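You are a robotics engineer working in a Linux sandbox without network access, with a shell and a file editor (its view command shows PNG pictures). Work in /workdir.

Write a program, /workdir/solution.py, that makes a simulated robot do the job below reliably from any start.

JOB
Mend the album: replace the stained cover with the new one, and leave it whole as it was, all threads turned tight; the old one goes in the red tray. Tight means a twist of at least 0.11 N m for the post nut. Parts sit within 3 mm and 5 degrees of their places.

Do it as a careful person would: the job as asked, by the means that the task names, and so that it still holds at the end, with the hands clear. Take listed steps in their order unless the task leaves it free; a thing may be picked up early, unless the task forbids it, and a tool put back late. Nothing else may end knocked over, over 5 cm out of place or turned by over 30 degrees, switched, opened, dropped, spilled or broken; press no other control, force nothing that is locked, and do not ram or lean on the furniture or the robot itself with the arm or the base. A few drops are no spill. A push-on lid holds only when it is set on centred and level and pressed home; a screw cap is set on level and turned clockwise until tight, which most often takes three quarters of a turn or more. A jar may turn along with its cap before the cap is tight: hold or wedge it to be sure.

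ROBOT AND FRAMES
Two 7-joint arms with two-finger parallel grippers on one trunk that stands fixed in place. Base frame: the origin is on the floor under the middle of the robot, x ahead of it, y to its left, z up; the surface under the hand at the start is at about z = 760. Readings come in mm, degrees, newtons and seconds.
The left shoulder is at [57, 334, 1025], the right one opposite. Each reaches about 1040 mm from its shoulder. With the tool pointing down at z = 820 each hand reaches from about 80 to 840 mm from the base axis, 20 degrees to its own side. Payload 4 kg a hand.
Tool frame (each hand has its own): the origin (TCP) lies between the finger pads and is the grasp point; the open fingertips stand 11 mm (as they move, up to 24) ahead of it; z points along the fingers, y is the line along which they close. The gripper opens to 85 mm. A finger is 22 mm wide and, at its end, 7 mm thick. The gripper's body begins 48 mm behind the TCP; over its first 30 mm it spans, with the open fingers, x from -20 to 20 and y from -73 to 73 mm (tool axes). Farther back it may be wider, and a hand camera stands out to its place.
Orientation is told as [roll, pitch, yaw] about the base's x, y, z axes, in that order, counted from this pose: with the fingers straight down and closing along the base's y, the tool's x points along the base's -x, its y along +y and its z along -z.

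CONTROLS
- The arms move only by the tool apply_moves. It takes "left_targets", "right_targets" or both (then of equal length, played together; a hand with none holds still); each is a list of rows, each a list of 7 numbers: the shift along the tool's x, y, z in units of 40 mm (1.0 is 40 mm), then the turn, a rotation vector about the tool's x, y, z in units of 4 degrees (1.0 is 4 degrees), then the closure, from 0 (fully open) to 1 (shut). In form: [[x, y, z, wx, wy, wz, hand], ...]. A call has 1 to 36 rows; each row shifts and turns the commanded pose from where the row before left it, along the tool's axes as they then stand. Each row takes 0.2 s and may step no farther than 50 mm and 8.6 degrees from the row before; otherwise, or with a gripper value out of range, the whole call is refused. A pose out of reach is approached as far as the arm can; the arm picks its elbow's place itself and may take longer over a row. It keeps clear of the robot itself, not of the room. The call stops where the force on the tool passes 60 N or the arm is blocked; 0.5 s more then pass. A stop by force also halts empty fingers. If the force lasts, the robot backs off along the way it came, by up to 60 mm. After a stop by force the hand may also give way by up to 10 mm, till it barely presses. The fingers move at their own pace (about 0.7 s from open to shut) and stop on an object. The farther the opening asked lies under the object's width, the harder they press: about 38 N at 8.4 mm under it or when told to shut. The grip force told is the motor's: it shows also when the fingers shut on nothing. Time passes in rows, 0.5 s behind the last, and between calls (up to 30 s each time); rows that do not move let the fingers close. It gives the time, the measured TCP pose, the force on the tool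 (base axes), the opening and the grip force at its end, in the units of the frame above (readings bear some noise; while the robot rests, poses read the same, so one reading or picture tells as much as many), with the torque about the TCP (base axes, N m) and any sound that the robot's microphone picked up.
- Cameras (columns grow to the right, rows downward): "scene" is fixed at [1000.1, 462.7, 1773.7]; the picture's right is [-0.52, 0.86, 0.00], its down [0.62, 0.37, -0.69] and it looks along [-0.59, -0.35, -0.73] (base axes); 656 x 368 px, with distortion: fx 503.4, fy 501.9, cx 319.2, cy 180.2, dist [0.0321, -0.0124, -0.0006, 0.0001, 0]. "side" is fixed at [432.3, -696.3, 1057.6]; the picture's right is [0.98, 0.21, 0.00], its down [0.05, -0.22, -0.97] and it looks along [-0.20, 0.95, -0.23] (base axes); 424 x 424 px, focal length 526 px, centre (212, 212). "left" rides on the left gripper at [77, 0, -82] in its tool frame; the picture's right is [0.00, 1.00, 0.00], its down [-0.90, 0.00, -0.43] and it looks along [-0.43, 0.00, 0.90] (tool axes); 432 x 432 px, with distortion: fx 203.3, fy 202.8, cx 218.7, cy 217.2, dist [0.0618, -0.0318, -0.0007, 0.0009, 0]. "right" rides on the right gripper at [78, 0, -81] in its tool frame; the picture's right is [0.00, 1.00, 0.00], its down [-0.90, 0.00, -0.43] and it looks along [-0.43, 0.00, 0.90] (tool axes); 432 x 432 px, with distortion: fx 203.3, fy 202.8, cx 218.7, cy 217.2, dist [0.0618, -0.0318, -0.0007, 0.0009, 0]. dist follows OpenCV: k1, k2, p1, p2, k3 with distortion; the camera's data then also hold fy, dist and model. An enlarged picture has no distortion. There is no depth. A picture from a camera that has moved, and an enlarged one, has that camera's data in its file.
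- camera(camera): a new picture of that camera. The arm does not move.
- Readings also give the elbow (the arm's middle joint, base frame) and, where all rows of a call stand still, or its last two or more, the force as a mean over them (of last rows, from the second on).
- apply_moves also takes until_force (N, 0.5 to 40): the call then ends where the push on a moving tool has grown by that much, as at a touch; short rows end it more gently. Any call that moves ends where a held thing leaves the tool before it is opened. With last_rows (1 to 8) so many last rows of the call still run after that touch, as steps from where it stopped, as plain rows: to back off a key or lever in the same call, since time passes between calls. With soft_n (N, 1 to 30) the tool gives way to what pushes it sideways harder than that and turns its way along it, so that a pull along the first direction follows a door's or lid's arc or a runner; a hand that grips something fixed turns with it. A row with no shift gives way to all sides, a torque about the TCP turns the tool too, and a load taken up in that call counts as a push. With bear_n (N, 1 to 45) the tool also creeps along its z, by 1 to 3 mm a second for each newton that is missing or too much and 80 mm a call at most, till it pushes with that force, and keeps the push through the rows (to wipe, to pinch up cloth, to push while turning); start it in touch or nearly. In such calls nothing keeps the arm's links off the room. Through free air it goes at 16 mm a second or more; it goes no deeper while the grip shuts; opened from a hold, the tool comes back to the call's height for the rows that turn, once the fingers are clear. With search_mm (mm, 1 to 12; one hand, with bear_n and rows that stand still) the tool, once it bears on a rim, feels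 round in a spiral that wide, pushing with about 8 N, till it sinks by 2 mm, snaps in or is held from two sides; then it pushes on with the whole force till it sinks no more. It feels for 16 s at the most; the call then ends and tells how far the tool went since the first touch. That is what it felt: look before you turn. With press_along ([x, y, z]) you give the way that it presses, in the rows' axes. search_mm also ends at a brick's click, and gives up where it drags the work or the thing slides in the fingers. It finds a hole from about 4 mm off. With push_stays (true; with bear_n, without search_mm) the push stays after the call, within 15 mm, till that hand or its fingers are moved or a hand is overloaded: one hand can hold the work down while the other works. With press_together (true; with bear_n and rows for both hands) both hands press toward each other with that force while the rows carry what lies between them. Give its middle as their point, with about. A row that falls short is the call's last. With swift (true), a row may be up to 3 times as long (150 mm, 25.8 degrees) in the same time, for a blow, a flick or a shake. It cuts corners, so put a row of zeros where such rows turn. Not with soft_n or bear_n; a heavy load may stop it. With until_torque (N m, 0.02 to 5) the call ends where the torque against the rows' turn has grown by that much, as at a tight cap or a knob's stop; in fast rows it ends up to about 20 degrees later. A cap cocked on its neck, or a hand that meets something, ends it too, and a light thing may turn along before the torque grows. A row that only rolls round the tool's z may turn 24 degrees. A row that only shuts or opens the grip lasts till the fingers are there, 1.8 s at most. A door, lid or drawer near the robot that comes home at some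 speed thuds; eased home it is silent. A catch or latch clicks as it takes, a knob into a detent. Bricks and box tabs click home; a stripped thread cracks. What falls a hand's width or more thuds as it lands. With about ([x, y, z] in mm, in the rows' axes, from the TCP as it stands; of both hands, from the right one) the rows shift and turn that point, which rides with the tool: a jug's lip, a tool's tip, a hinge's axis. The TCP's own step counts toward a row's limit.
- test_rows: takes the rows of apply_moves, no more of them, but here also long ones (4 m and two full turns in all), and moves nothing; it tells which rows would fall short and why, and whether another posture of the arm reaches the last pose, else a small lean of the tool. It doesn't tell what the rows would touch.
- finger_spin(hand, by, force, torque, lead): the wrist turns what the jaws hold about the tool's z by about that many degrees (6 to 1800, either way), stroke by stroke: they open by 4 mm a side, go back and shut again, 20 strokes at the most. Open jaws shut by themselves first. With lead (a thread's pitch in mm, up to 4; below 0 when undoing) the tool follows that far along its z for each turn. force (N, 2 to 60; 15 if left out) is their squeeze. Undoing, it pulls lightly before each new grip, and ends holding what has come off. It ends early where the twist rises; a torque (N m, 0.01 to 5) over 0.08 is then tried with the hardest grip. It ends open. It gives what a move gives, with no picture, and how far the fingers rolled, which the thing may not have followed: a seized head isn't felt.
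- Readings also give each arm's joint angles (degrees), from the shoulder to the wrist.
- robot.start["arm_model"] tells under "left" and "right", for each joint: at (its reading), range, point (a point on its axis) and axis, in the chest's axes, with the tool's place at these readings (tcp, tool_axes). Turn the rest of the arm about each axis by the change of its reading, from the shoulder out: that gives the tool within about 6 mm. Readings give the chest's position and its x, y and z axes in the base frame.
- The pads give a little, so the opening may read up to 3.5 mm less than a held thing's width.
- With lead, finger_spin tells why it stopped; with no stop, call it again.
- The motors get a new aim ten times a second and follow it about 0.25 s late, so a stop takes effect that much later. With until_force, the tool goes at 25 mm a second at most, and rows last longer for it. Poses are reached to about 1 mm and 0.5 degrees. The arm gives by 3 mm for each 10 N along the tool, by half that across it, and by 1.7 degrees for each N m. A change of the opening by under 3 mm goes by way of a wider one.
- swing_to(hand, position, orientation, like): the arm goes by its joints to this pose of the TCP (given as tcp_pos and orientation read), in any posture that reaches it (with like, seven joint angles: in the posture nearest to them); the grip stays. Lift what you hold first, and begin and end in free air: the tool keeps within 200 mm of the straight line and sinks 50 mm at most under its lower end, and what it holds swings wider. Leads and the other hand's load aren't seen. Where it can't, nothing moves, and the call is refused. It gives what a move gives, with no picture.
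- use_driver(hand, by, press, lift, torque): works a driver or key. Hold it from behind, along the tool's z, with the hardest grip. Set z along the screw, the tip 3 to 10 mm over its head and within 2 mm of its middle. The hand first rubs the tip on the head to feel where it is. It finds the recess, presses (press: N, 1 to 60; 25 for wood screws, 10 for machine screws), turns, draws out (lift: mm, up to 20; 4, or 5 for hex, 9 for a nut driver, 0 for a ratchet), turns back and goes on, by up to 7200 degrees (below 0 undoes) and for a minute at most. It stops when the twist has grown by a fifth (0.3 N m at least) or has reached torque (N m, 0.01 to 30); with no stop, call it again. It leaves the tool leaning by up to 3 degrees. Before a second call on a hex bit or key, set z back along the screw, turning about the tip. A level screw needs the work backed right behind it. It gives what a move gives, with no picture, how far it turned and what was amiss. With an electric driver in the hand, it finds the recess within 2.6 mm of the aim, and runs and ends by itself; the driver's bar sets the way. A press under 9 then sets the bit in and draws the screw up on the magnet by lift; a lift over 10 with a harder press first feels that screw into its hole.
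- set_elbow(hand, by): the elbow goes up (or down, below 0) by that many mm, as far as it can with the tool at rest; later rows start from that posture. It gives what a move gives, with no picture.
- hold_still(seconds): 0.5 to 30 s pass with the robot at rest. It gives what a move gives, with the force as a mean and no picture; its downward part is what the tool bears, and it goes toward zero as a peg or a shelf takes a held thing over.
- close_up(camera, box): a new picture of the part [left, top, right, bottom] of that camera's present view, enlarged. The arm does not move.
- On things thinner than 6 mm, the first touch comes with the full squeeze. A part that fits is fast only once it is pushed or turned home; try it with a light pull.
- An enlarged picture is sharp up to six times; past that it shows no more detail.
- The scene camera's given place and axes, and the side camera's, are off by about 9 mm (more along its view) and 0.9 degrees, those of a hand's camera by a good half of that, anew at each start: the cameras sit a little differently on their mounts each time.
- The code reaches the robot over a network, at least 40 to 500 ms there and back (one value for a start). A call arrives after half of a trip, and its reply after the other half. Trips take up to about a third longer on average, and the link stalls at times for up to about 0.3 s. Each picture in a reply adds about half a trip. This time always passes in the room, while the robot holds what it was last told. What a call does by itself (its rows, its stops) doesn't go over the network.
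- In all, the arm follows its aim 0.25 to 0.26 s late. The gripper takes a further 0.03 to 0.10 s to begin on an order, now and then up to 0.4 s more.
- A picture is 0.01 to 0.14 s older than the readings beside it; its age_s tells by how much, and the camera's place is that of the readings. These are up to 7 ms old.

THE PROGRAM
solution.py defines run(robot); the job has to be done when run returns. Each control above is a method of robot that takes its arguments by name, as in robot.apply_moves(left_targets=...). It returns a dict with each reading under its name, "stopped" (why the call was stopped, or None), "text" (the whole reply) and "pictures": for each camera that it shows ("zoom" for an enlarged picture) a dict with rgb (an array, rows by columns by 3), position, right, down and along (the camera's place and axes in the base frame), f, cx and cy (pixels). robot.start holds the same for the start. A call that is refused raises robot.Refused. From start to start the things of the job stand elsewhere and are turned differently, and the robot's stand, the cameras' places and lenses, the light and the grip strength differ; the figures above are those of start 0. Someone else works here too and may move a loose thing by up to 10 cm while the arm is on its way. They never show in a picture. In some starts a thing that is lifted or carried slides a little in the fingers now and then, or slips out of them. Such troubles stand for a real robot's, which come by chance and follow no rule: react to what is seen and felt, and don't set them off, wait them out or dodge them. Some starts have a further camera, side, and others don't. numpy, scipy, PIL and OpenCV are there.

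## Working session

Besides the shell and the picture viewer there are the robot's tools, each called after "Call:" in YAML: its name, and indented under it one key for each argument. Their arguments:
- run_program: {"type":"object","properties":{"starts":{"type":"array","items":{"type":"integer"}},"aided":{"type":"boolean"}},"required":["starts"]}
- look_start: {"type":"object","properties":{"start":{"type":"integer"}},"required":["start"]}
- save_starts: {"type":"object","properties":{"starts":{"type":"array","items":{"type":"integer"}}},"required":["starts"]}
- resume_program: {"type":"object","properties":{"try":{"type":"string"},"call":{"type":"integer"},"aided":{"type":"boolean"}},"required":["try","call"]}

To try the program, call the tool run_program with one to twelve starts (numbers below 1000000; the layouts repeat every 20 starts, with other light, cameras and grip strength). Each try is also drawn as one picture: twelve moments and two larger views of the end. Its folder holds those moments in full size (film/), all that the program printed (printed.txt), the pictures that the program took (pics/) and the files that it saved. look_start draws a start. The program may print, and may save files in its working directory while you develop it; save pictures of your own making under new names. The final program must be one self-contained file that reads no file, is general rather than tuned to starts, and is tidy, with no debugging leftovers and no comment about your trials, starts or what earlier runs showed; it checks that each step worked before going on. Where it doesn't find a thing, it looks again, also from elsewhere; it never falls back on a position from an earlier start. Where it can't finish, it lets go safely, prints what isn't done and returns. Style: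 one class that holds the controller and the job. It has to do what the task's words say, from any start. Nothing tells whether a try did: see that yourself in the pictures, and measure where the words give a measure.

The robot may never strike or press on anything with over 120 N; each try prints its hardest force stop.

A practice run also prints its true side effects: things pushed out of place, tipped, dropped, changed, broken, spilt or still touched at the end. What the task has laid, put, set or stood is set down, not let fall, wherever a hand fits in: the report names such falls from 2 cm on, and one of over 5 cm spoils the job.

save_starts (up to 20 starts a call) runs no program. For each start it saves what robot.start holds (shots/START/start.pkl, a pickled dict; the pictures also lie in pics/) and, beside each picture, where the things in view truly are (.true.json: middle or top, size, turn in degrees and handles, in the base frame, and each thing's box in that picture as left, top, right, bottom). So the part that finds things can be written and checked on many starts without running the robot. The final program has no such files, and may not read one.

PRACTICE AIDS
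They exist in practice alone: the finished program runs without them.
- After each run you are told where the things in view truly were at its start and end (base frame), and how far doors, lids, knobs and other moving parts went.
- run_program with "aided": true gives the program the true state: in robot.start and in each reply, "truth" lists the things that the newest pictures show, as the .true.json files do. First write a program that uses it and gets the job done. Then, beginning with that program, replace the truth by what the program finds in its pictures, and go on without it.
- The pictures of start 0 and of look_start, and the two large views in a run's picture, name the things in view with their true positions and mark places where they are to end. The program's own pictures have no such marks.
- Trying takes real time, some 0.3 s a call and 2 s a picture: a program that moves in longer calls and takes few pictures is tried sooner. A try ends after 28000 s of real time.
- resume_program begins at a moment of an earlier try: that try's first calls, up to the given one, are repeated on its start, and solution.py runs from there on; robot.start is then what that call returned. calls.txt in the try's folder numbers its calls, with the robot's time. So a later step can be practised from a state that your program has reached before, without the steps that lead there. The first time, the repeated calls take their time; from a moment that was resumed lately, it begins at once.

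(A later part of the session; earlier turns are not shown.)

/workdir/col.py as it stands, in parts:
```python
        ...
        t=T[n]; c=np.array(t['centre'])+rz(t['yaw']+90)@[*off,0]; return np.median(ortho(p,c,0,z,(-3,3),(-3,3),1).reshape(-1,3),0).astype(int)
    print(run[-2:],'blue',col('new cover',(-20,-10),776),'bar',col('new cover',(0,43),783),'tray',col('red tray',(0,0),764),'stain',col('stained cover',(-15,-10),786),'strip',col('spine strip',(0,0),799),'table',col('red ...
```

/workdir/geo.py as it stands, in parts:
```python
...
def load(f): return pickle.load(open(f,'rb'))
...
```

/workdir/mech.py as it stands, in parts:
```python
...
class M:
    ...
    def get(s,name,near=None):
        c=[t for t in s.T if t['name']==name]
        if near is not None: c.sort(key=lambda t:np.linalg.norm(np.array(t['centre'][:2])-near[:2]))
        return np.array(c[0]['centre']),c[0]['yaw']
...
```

View /workdir/t.png

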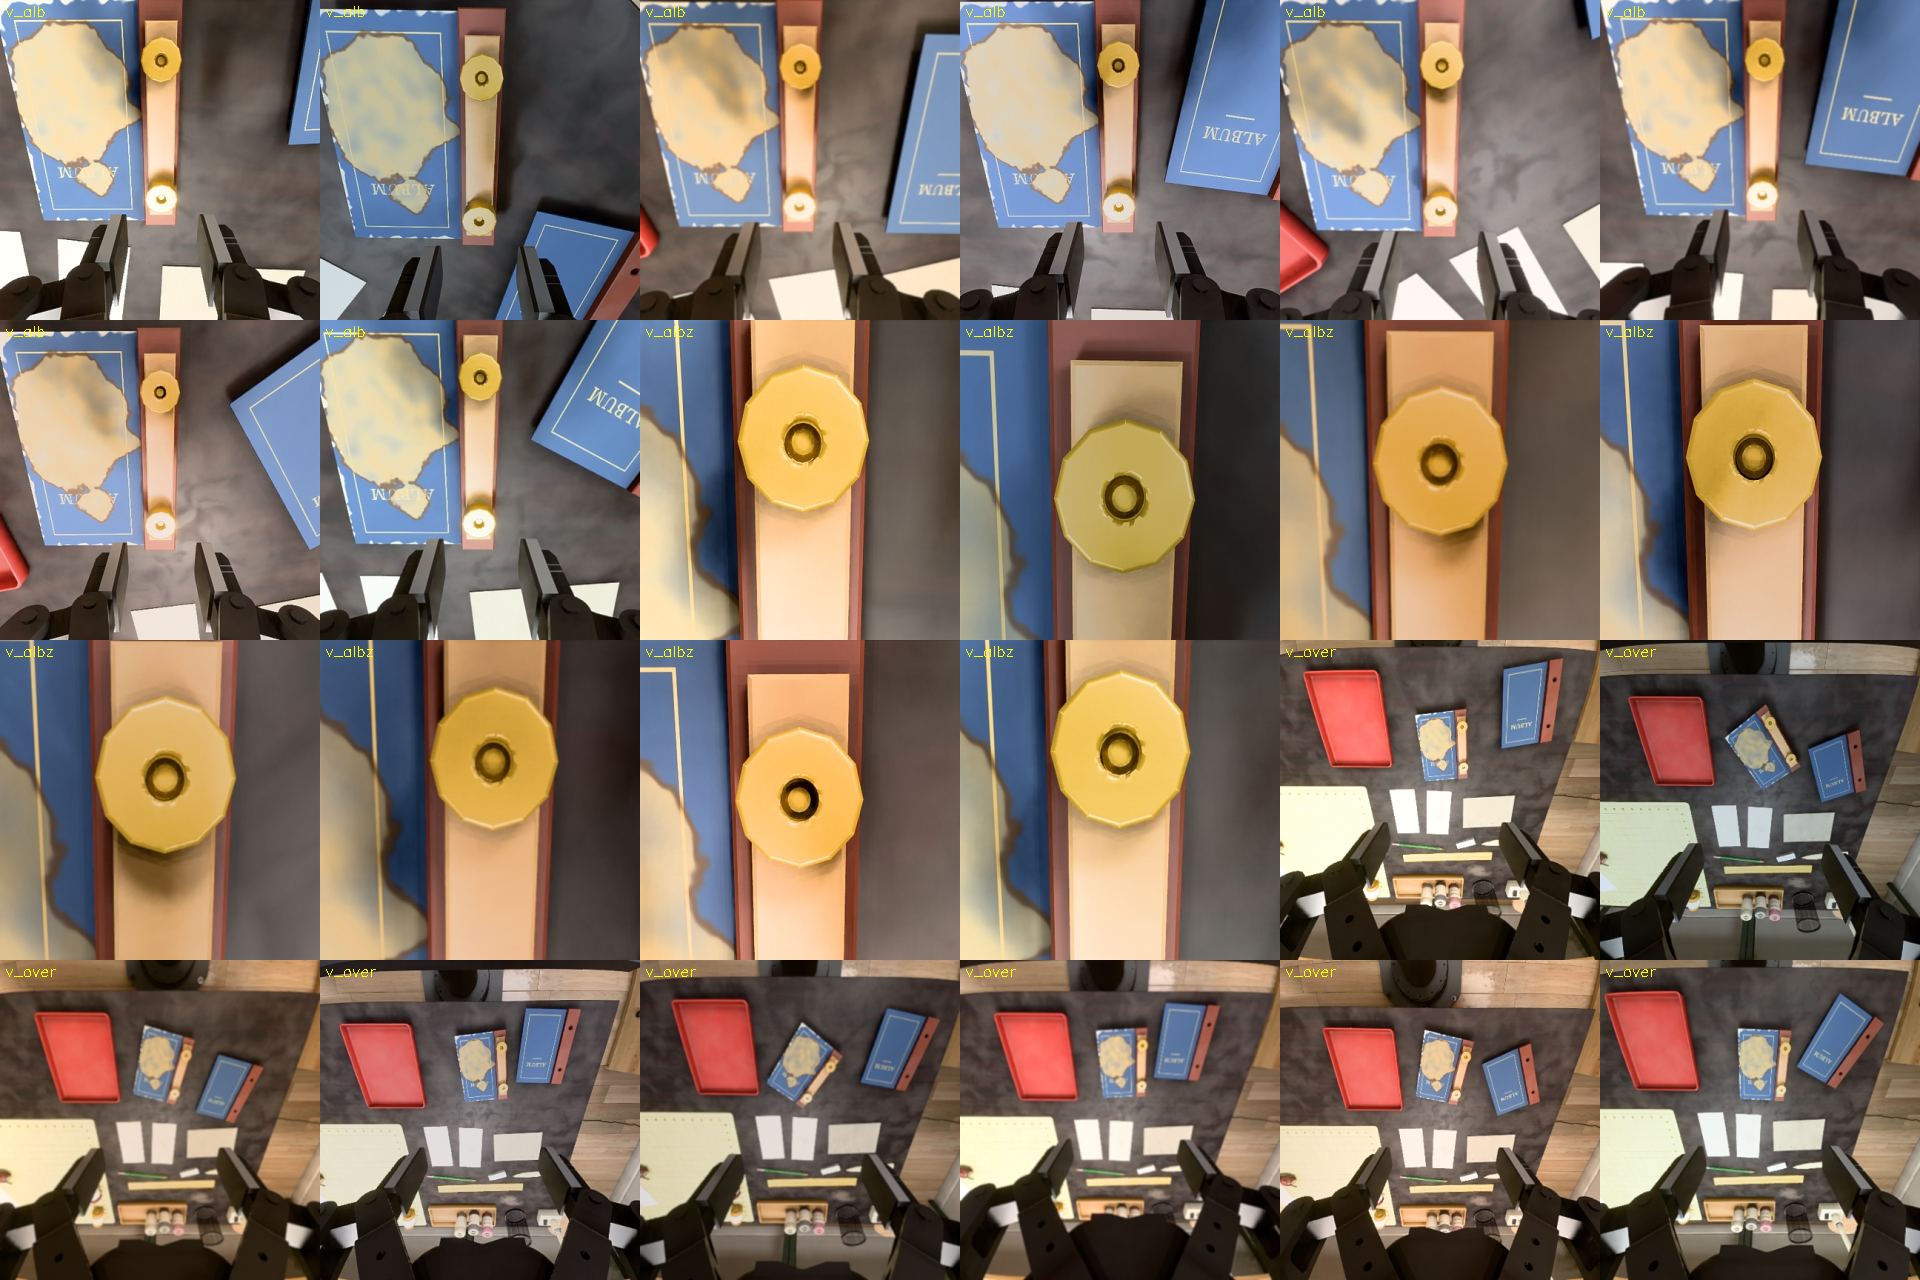

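```bash
cd /workdir
cat > vis.py <<'E'
"""Mend a post-bound album: swap its stained cover for the new one.

The left hand does the work and finds everything with its own camera. Poses are 4 x 4 frames in
mm and degrees. A part's frame has its origin on the part's underside, midway between the post
holes, x along the spine and z up. The hand's frame is the tool's, turned so that z points up
the wrist and x away from the camera.
"""
import itertools
from types import SimpleNamespace

import cv2
import numpy as np
from scipy.optimize import least_squares
from scipy.spatial.transform import Rotation

FLIP = np.diag([-1.0, 1.0, -1.0])   # between the tool's axes and the hand's
TIP = 24.0                          # fingertips below the TCP, jaws nearly shut
POST_X = 42.0                       # the posts, from the middle of the spine
PAGES_TOP, BAR_TOP, STRIP_TOP, POST_TOP = 22.0, 33.0, 39.0, 48.0   # above the table

X, Y, Z, ROLL, PITCH, YAW = range(6)
STEP, LINE, FLANK = range(3)        # an edge of a face, a printed line, the side of a post


def frame(xyz=(0, 0, 0), yaw=0.0):
    return nudge(np.eye(4), [*xyz, 0, 0, yaw])


def nudge(pose, change):
    """The pose shifted and turned along its own axes."""
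    step = np.eye(4)
    step[:3, :3] = cv2.Rodrigues(np.radians(np.asarray(change[3:], float)))[0]
    step[:3, 3] = change[:3]
    return pose @ step


def to_base(pose, points):
    return np.asarray(points, float) @ pose[:3, :3].T + pose[:3, 3]


def heading(pose):
    return np.degrees(np.arctan2(pose[1, 0], pose[0, 0]))


def lean(pose):
    return np.degrees(np.arccos(np.clip(pose[2, 2], -1, 1)))


def wrap(angle, period=360.0):
    return (angle + period / 2) % period - period / 2


def apart(a, b):
    """Distance of two poses, seen from above."""
    return np.linalg.norm(a[:2, 3] - b[:2, 3])


def ramp(value, low, high):
    return np.clip((value - low) / (high - low), 0, 1)


def segment(a, b, z, drop=0.0, kind=STEP):
    """Edge samples as rows of point, tangent, height of the wall below, and kind."""
    a, b = np.array([*a, z], float), np.array([*b, z], float)
    length = np.linalg.norm(b - a)
    along = np.linspace(2.5, length - 2.5, max(5, int(length / 4)))
    return np.array([[*(a + (b - a) * s / length), *((b - a) / length), drop, kind] for s in along])


def rectangle(x0, x1, y0, y1, z, drop=0.0, kind=STEP):
    corners = [(x0, y0), (x1, y0), (x1, y1), (x0, y1), (x0, y0)]
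    return np.vstack([segment(a, b, z, drop, kind) for a, b in zip(corners, corners[1:])])


def ring(x, radius, z, count=16, drop=0.0):
    turns = np.arange(count) * 2 * np.pi / count
    return np.array([[x + radius * c, radius * s, z, -s, c, 0, drop, STEP]
                     for c, s in zip(np.cos(turns), np.sin(turns))])


def post(x, foot):
    """A post that shows from the height foot upward; a flank's drop is its signed radius."""
    flanks = [[x, 0, z, 0, 0, 1, side, FLANK]
              for z in np.linspace(foot + 1.5, POST_TOP - 2, 8) for side in (-2.5, 2.5)]
    return np.vstack([flanks, ring(x, 2.4, POST_TOP - 0.8)])


COVER_EDGES = np.vstack([
    rectangle(-64.2, 64.2, -87.6, -23.5, 4, kind=LINE), rectangle(-75, 75, -12, 12, 11),
    segment((-75, -12), (-75, -98), 4), segment((-75, -98), (75, -98), 4),
    segment((75, -98), (75, -12), 4)])

# Patches are (colour, weight, x0, x1, y0, y1): the mean of that colour over that rectangle counts.
COVER_PATCHES = [("blue", 0.6, -72, 72, -96, -14), ("blue", -0.6, -84, 84, -107, 14),
                 ("red", 0.15, -73, 73, -11, 11), ("blue", -0.3, -73, 73, -10, 12)]
PARTS = {
    "new cover": SimpleNamespace(
        edges=np.vstack([COVER_EDGES, ring(-POST_X, 3.7, 11), ring(POST_X, 3.7, 11)]),
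        patches=COVER_PATCHES + [("blue", 0.4, -45, 15, -80, -35)],
        face=6, outline=(-75, 75, -98, 12), period=360, likeness=0.45),
    "stained cover": SimpleNamespace(
        edges=COVER_EDGES,
        patches=COVER_PATCHES + [("light", 0.25, -45, 15, -80, -35), ("blue", -0.5, -45, 15, -80, -35),
                                 ("blue", 0.3, 48, 72, -94, -16), ("blue", 0.2, -72, -60, -94, -16)],
        face=6, outline=(-75, 75, -98, 12), period=360, likeness=0.4),
    "album": SimpleNamespace(
        edges=np.vstack([rectangle(-72, 72, -95, 9, PAGES_TOP),
                         post(-POST_X, PAGES_TOP), post(POST_X, PAGES_TOP)]),
        patches=[("light", 2.0, -71, 71, -94, 8), ("light", -2.0, -84, 84, -107, 21),
                 ("brass", 0.5, -48, -36, -6, 6), ("brass", 0.5, 36, 48, -6, 6)],
        face=PAGES_TOP, outline=(-75, 75, -98, 12), period=360, likeness=0.3),
    "strip": SimpleNamespace(
        edges=np.vstack([rectangle(-62, 62, -9, 9, 6, drop=6), ring(-POST_X, 3.7, 6), ring(POST_X, 3.7, 6)]),
        patches=[("wood", 1.6, -61, 61, -8, 8), ("wood", -1.6, -72, 72, -18, 18)],
        face=6, outline=(-62, 62, -9, 9), period=180, likeness=0.35),
    "nut": SimpleNamespace(
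        edges=np.vstack([ring(0, 10.85, 13, 48, drop=13), ring(0, 3.1, 13)]),
        patches=[("brass", 1.3, -8, 8, -8, 8), ("brass", -1.3, -20, 20, -20, 20)],
        face=11, outline=(-11, 11, -11, 11), period=0, likeness=0.25),
    "tray": SimpleNamespace(
        edges=np.vstack([segment((-82, -75), (82, -75), 21), segment((95, -62), (95, 62), 21),
                         segment((82, 75), (-82, 75), 21), segment((-95, 62), (-95, -62), 21)]),
        patches=[("red", 3.0, -94, 94, -74, 74), ("red", -3.0, -108, 108, -88, 88)],
        face=20, outline=(-95, 95, -75, 75), period=180, likeness=0.35),
}


def project(view, points, mount):
    """Pixels of points in the base frame; mount is the camera's error in its own frame."""
    camera = nudge(view.camera, mount)
    local = (points - camera[:3, 3]) @ camera[:3, :3]
    return view.focal * local[..., :2] / np.maximum(local[..., 2:], 1) + view.centre


def in_sight(view, points, mount):
    """Which points lie in the picture and are hidden neither by the gripper nor by its load."""
    pixels = project(view, points, mount)
    seen = ((pixels > 2) & (pixels < np.array(view.rgb.shape[1::-1]) - 3)).all(-1)
    to_hand = np.linalg.inv(view.hand)
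    eye = to_base(to_hand, nudge(view.camera, mount)[:3, 3])
    ray = to_base(to_hand, points) - eye
    for x, lowest, gap in ((-12, -TIP, view.opening / 2), (12, -TIP, view.opening / 2),
                           (-20, 12, view.opening / 2), (-20, 42, 0)):
        reach = (x - eye[0]) / np.maximum(ray[..., 0], 1e-6)
        hit = eye + ray * reach[..., None]
        seen &= ~((reach < 1) & (hit[..., 2] > lowest - 1) & (abs(hit[..., 1]) > gap - 1.5))
    if view.load is not None:
        pose, part = view.load
        to_part = np.linalg.inv(pose)
        eye, ray = to_base(to_part, eye), ray @ to_part[:3, :3].T
        hit = eye + ray * ((part.face - eye[2]) / np.minimum(ray[..., 2], -1e-6))[..., None]
        x0, x1, y0, y1 = np.add(part.outline, [-6, 6, -3, 3])
        seen &= ~((x0 < hit[..., 0]) & (hit[..., 0] < x1) & (y0 < hit[..., 1]) & (hit[..., 1] < y1))
    return seen


def plan_view(view, mount, middle, reach, z, grain):
    """The picture as seen from above on the plane z: its points and how much of each colour."""
    steps = np.arange(-reach, reach + grain, grain)
    points = np.stack([*np.meshgrid(middle[0] + steps, middle[1] + steps, indexing="ij"),
                       np.full((len(steps),) * 2, z)], -1)
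    seen = in_sight(view, points, mount)
    rgb = cv2.remap(cv2.GaussianBlur(view.rgb, (0, 0), 0.7),
                    project(view, points, mount).astype(np.float32), None, cv2.INTER_LINEAR)
    r, g, b = np.moveaxis(rgb, -1, 0)
    dark, bright = np.percentile(view.rgb[::4, ::4, 1], [35, 99])
    dark = min(dark, 0.45 * bright)
    light = ramp(g, dark + 0.22 * (bright - dark), dark + 0.42 * (bright - dark))
    red = ramp((r - g) / (r + g + 0.08), 0.13, 0.19)
    colours = {"blue": ramp((b - r) / (b + r + 0.08), 0.06, 0.14), "red": red, "light": light,
               "brass": ramp((g - b) / (g + b + 0.2), 0.13, 0.27) * (1 - red),
               "wood": light * ramp((r - b) / (r + b + 0.08), 0.03, 0.09) * (1 - red)}
    return points, seen, {name: (share * seen).astype(np.float32) for name, share in colours.items()}


def rough_poses(view, mount, part, guess, reach, turn=180.0):
    """Level poses within reach and turn of the guess where the colours look like the part."""
    size = max(np.abs([patch[2:] for patch in part.patches]).max() * 1.35, 30)
    grain = 2.0 if part.period else 1.0
    points, _, colours = plan_view(view, mount, guess[:2, 3], reach + size, guess[2, 3] + part.face, grain)
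    half = int(size / grain)
    x, y = np.mgrid[-half:half + 1, -half:half + 1] * grain
    turn = min(turn, part.period / 2)
    best, best_yaw = np.full(points.shape[:2], -1.0), np.zeros(points.shape[:2])
    for yaw in heading(guess) + np.arange(-turn, turn + 1, 4.0):
        c, s = np.cos(np.radians(yaw)), np.sin(np.radians(yaw))
        u, v = c * x + s * y, c * y - s * x
        kernels = {}
        for colour, weight, x0, x1, y0, y1 in part.patches:
            inside = ((x0 <= u) & (u <= x1) & (y0 <= v) & (v <= y1)).astype(np.float32)
            kernels[colour] = kernels.get(colour, 0) + inside * (weight / inside.sum())
        score = sum(cv2.filter2D(colours[colour], -1, kernel, borderType=cv2.BORDER_CONSTANT)
                    for colour, kernel in kernels.items())
        best_yaw[score > best] = yaw
        best = np.maximum(best, score)
    best[np.linalg.norm(points[..., :2] - guess[:2, 3], axis=-1) > reach] = -1
    found = []
    while best.max() > part.likeness and len(found) < 4:
        top = np.unravel_index(best.argmax(), best.shape)
        found.append(frame([*points[top][:2], guess[2, 3]], best_yaw[top]))
        LOG.append(round(float(best.max()), 2))
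        best[np.linalg.norm(points - points[top], axis=-1) < size * 0.6] = -1
    return found


def visible_edges(view, mount, edges, pose):
    """The model's edges that this view shows: points in the part, picture normals, kinds."""
    points, tangents, drop, kind = edges[:, :3].copy(), edges[:, 3:6], edges[:, 6], edges[:, 7]
    to_eye = to_base(np.linalg.inv(pose), nudge(view.camera, mount)[:3, 3]) - points
    flank = kind == FLANK
    sideways = np.cross(tangents[flank], to_eye[flank])
    points[flank] += sideways * (drop[flank] / np.linalg.norm(sideways, axis=1))[:, None]
    facing = np.sum(np.cross(tangents, [0, 0, 1]) * to_eye, axis=1) / np.abs(to_eye[:, 2])
    foot = (kind == STEP) & (facing * drop > 0.8)
    points = np.vstack([points, points[foot] - np.outer(drop[foot], [0, 0, 1])])
    tangents, kind = np.vstack([tangents, tangents[foot]]), np.r_[kind, kind[foot]]
    along = (project(view, to_base(pose, points + 0.1 * tangents), mount)
             - project(view, to_base(pose, points), mount))
    normals = along[:, ::-1] * [1, -1] / (np.linalg.norm(along, axis=1, keepdims=True) + 1e-9)
    seen = in_sight(view, to_base(pose, points), mount)
    return points[seen], normals[seen], kind[seen]


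def edge_strength(view, pixels, normals, kind, blur):
    """How clearly (0 to 1) an edge with each sample's normal runs through each of its pixels."""
    if blur not in view.filtered:
        smooth = cv2.GaussianBlur(view.rgb, (0, 0), blur)
        gy, gx = np.gradient(smooth * blur, axis=(0, 1))
        (rxy, rxx), ryy = np.gradient(gx[..., 0] * blur), np.gradient(gy[..., 0] * blur, axis=0)
        view.filtered[blur] = (np.dstack([(gx * gx).sum(2), 2 * (gx * gy).sum(2), (gy * gy).sum(2)]),
                               -np.dstack([rxx, 2 * rxy, ryy]))
    form = np.c_[normals[:, 0] ** 2, normals.prod(1), normals[:, 1] ** 2][:, None].astype(np.float32)
    step, line = [np.maximum((cv2.remap(image, pixels.astype(np.float32), None, cv2.INTER_CUBIC) * form).sum(2), 0)
                  for image in view.filtered[blur]]
    strength = np.where((kind == LINE)[:, None], 2 * line, np.sqrt(step))
    return strength / (strength + 0.04)


def search(views, mount, edges, pose, spans, steps=5):
    """The best pose on a grid around this one; spans maps axes to how far they may be off."""
    grid = np.zeros(((2 * steps + 1) ** len(spans), 6))
    grid[:, list(spans)] = list(itertools.product(*[np.linspace(-s, s, 2 * steps + 1) for s in spans.values()]))
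    total = -1e-3 * np.linalg.norm(grid, axis=1)
    for view in views:
        points, normals, kind = visible_edges(view, mount, edges, pose)
        if len(points):
            pixels = project(view, to_base(pose, points), mount)
            slopes = np.stack([project(view, to_base(nudge(pose, unit), points), mount) - pixels
                               for unit in np.eye(6)], 1)
            stride = max(np.median(np.linalg.norm(slopes[:, a], axis=1)) * s / steps for a, s in spans.items())
            blur = float(np.clip(round(stride) / 2, 1, 4))
            total += edge_strength(view, pixels[:, None] + grid @ slopes, normals, kind, blur).sum(0)
    return nudge(pose, grid[total.argmax()])


def match(view, mount, edges, pose, window):
    """For each visible edge sample, the strongest edge within window pixels across it."""
    points, normals, kind = visible_edges(view, mount, edges, pose)
    if not len(points):
        return points, normals, normals, kind
    pixels = project(view, to_base(pose, points), mount)
    offsets = np.arange(-window, window + 0.25, 0.5)
    strength = edge_strength(view, pixels[:, None] + offsets[:, None] * normals[:, None], normals, kind, 1.0)
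    peak = (strength * (1 - 0.15 * (offsets / window) ** 2)).argmax(1)
    inner = np.clip(peak, 1, len(offsets) - 2)
    a, b, c = [strength[np.arange(len(inner)), inner + k] for k in (-1, 0, 1)]
    shift = offsets[inner] + np.clip(0.25 * (a - c) / np.minimum(a - 2 * b + c, -1e-6), -0.5, 0.5)
    return points, normals, pixels + shift[:, None] * normals, b * ((peak == inner) & (b > 0.15))


def solve(views, matches, mount, pose, axes, mount_too=False):
    """Least squares over these axes of the pose, and over the camera's mount if asked."""
    def unpack(values):
        change = np.zeros(6)
        change[axes] = values[:len(axes)]
        return nudge(pose, change), (mount + values[len(axes):] if mount_too else mount)

    def misses(values):
        tried_pose, tried_mount = unpack(values)
        return np.concatenate([values * 0.03] + [
            np.sum((project(view, to_base(tried_pose, points), tried_mount) - pixels) * normals, axis=1) * weight
            for view, (points, normals, pixels, weight) in zip(views, matches)])

    start = np.zeros(len(axes) + 6 * mount_too)
    if mount_too:
        start = least_squares(misses, start).x
    return unpack(least_squares(misses, start, loss="cauchy", f_scale=0.4).x)


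def agreement(view, mount, edges, pose):
    """The share of the visible edges that the picture bears out; nil when few are visible."""
    points, _, pixels, weight = match(view, mount, edges, pose, 3.0)
    if len(points) < 0.25 * len(edges):
        return 0.0
    miss = np.linalg.norm(project(view, to_base(pose, points), mount) - pixels, axis=1)
    scale = view.focal / np.linalg.norm(pose[:3, 3] - view.camera[:3, 3])
    return float(np.mean((weight > 0.2) & (miss < max(1.0, 0.3 * scale))))


def fit(views, mount, edges, pose, axes, rounds=()):
    """Search the rounds of spans, polish these axes, and tell how well the worst view agrees."""
    for spans in rounds:
        pose = search(views, mount, edges, pose, spans)
    for window in (4.0, 3.0, 2.0):
        pose, _ = solve(views, [match(view, mount, edges, pose, window) for view in views], mount, pose, axes)
    return pose, min(agreement(view, mount, edges, pose) for view in views)


LOG = []
E
cat > off.py <<'E'
from vis import *
import pickle,glob,time
np.set_printoptions(precision=2,suppress=True,linewidth=200)
def V(f):
    d=pickle.load(open(f,'rb')); p=d['pic']; cam=np.eye(4); cam[:3,:3]=Rotation.from_matrix(np.array([p['right'],p['down'],p['along']]).T).as_matrix(); cam[:3,3]=p['position']
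    H=np.eye(4); H[:3,:3]=d['tcp'][1]@FLIP; H[:3,3]=d['tcp'][0]
    rgb=p['rgb']; c=np.array([p['cx'],p['cy']])-.5
    if 'dist' in p:
        K=np.array([[p['f'],0,c[0]],[0,p['fy'],c[1]],[0,0,1]]); K2=K.copy(); K2[1,1]=p['f']; rgb=cv2.undistort(rgb,K,np.array(p['dist']),None,K2)
    return SimpleNamespace(rgb=rgb.astype('f4')/255,camera=cam,focal=p['f'],centre=c,hand=H,opening=d['opening'],load=None,filtered={},truth=d.get('truth',[]))
NM={'strip':'spine strip','nut':'post nut','tray':'red tray'}
def true(v,name,k=0):
    t=[t for t in v.truth if t['name']==NM.get(name,name)][k]
    return nudge(frame([*t['centre'][:2],t['foot_top_z'][0]],t['yaw']+90),[0,43 if 'cover' in name or name=='album' else 0,0,0,0,0])
def diff(a,b):
    d=np.linalg.inv(b)@a; return np.r_[d[:3,3],Rotation.from_matrix(d[:3,:3]).as_rotvec(degrees=True)]
def draw(v,mount,items,sc=2):
    im=cv2.resize((v.rgb*255).astype('u1'),None,fx=sc,fy=sc,interpolation=cv2.INTER_CUBIC)
    for e,p in items:
        pts,n,px,w=match(v,mount,e,p,3.)
        for u,q,ww in zip(project(v,to_base(p,pts),mount),px,w):
            cv2.circle(im,tuple(int(x) for x in ((u+.5)*sc-.5)*8),10,(0,255,0) if ww>.2 and np.linalg.norm(u-q)<1.2 else (255,0,255),-1,cv2.LINE_AA,3)
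    return im[:,:,::-1]
def calib(vs,name,guess):
    part=PARTS[name]; m0=np.zeros(6); ms=[]
    for v in vs:
        p=rough_poses(v,m0,part,guess,40,30)[0]
        p,q=fit([v],m0,part.edges,p,list(range(6)),[{X:8,Y:8,Z:15},{X:4,Y:4,YAW:5},{X:3,Y:3,Z:5}])
        ms.append(match(v,m0,part.edges,p,2.)); LOG.append(round(q,2))
    pose,m=solve(vs,ms,m0,guess,[X,Y,YAW],True)
    for w in(3.,2.): pose,m=solve(vs,[match(v,m,part.edges,pose,w) for v in vs],m,pose,[X,Y,YAW],True)
    return pose,m,[round(agreement(v,m,part.edges,pose),2) for v in vs]
if __name__=='__main__':
  MM={}
  for run in sorted(glob.glob('runs/008*'))+['runs/007_start0']:
    v=V(run+'/v_over.pkl'); t=time.time(); print(run)
    for n,z in(('new cover',772),('stained cover',782),('tray',760)):
        LOG.clear(); c=rough_poses(v,np.zeros(6),PARTS[n],frame([450,50,z]),380)
        print('   ',n,LOG,[diff(p,true(v,n))[[0,1,5]].round() for p in c[:2]],end='')
    vs=[V(f) for f in sorted(glob.glob(run+'/v_cal*.pkl')+glob.glob(run+'/v_above.pkl'))]; LOG.clear()
    t1=time.time(); p,m,q=calib(vs,'new cover',true(v,'new cover')); MM[run]=m
    print('\n    cal',diff(p,true(v,'new cover'))[[0,1,5]],m,q,LOG,'%.1f %.1f'%(t1-t,time.time()-t1))
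  pickle.dump(MM,open('mounts.pkl','wb'))
E
python3 off.py
```

```text
runs/008_start21
    new cover [0.77, 0.58, 0.53, 0.49] [array([-4., -1.,  0.]), array([  -5., -111.,  180.])]    stained cover [0.79, 0.64, 0.56, 0.47] [array([-6.,  4., -1.]), array([ -10., -106.,  179.])]    tray [0.57] [array([-5.,  8.,  2.])]
    cal [-1.08  0.05  0.73] [-1.23  8.7  -3.31  0.23 -0.22 -0.46] [0.93, 1.0, 0.99, 1.0] [0.68, 0.93, 0.77, 1.0, 0.78, 0.99, 0.78, 1.0] 12.5 2.5
runs/008_start22
    new cover [0.73, 0.58, 0.54, 0.54] [array([16.,  5.,  2.]), array([  -1., -111.,  178.])]    stained cover [0.79, 0.66, 0.42, 0.42] [array([ 7., -1., -3.]), array([  -3., -113.,  177.])]    tray [0.5, 0.37] [array([ 33.,  10., -86.]), array([-53.,  -8.,  86.])]
    cal [ 0.51  0.88 -0.68] [ 2.1  -4.94  5.13  0.61 -1.02  0.08] [0.94, 0.99, 0.89, 1.0] [0.64, 0.92, 0.69, 1.0, 0.73, 0.9, 0.7, 0.99] 14.6 2.6
runs/008_start23
    new cover [0.75, 0.56, 0.52] [array([-5., -7., -1.]), array([ -23., -117.,  179.])]    stained cover [0.67, 0.54, 0.51, 0.44] [array([-2., -3., -2.]), array([  -7., -115.,  178.])]    tray [0.51, 0.38] [array([-35.,  -6., -86.]), array([ 53.,  -4., -82.])]
    cal [0.05 0.1  0.13] [-0.25  2.91 -0.97 -0.16  0.46  0.12] [0.91, 0.99, 1.0, 1.0] [0.69, 0.99, 0.75, 1.0, 0.76, 0.97, 0.75, 1.0] 14.7 2.8
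runs/008_start24
    new cover [0.76, 0.6, 0.53, 0.53] [array([-7., -2.,  2.]), array([  -1., -114., -178.])]    stained cover [0.8, 0.66, 0.62, 0.51] [array([-2.,  2., -2.]), array([  -7., -110.,  178.])]    tray [0.5] [array([ 25.,  10., -86.])]
    cal [ 0.08 -0.68 -0.49] [ 1.52  3.96 -1.4   0.27 -0.6   0.35] [0.96, 1.0, 0.98, 1.0] [0.64, 0.93, 0.77, 1.0, 0.78, 0.98, 0.76, 1.0] 14.5 2.3
runs/008_start25
    new cover [0.73, 0.56, 0.54, 0.51] [array([-1.,  4., -1.]), array([ -18., -111.,  179.])]    stained cover [0.79, 0.64, 0.47, 0.45] [array([-2.,  1., -1.]), array([  -7., -110.,  179.])]    tray [0.51, 0.38] [array([-31.,  -2., -86.]), array([57.,  4., 86.])]
    cal [-0.58 -0.01  0.42] [ 1.4   0.39  4.48  0.35 -0.57 -0.3 ] [0.95, 1.0, 0.96, 1.0] [0.65, 0.97, 0.74, 1.0, 0.74, 0.96, 0.74, 1.0] 12.1 2.3
runs/008_start26
    new cover [0.77, 0.58, 0.53, 0.49] [array([-8., -1.,  0.]), array([  -7., -111.,  180.])]    stained cover [0.75, 0.61, 0.6, 0.47] [array([-11.,   4.,   1.]), array([ -15., -108.,  177.])]    tray [0.55] [array([-11.,  10.,   2.])]
    cal [0.29 0.52 0.18] [-1.38  8.23 -8.36 -0.53 -0.38 -0.41] [0.94, 1.0, 0.98, 1.0] [0.67, 0.98, 0.76, 1.0, 0.77, 0.98, 0.77, 1.0] 11.1 2.4
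runs/008_start27
    new cover [0.78, 0.58, 0.52, 0.48] [array([-3., -6., -0.]), array([  -3., -115., -180.])]    stained cover [0.77, 0.61, 0.51, 0.45] [array([-1., -1.,  0.]), array([  -2., -111., -180.])]    tray [0.52] [array([-3.,  4.,  2.])]
    cal [ 0.03 -0.26  0.04] [-1.88  2.4  -8.74 -0.    0.25 -0.41] [0.94, 1.0, 0.97, 1.0] [0.7, 0.93, 0.77, 1.0, 0.77, 0.94, 0.77, 1.0] 12.6 2.2
runs/008_start28
    new cover [0.75, 0.58, 0.54, 0.52] [array([-8., -1.,  0.]), array([  -7., -114., -180.])]    stained cover [0.8, 0.66, 0.55, 0.45] [array([-7.,  0., -2.]), array([ -13., -110.,  178.])]    tray [0.51, 0.36] [array([-35.,  -6., -86.]), array([ 51.,  12., -86.])]
    cal [ 0.64 -0.41  0.28] [-0.88  5.82  4.25  0.1  -0.17  0.01] [0.94, 1.0, 0.97, 1.0] [0.61, 0.9, 0.72, 1.0, 0.76, 0.99, 0.75, 1.0] 11.0 1.8
runs/007_start0
    new cover [0.77, 0.58, 0.54, 0.5] [array([ 5., -2.,  1.]), array([   6., -111., -179.])]    stained cover [0.81, 0.62, 0.49, 0.49] [array([ 3.,  5., -1.]), array([  -2., -106.,  179.])]    tray [0.49] [array([ 5., 16.,  2.])]
    cal [ 11.76  -0.8  -15.33] [ 16.25   3.7  -12.35   0.47  -7.24  14.01] [1.0, 1.0, 1.0, 1.0] [0.76, 1.0, 0.76, 0.96, 0.76, 1.0, 0.77, 1.0] 11.3 2.4
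```

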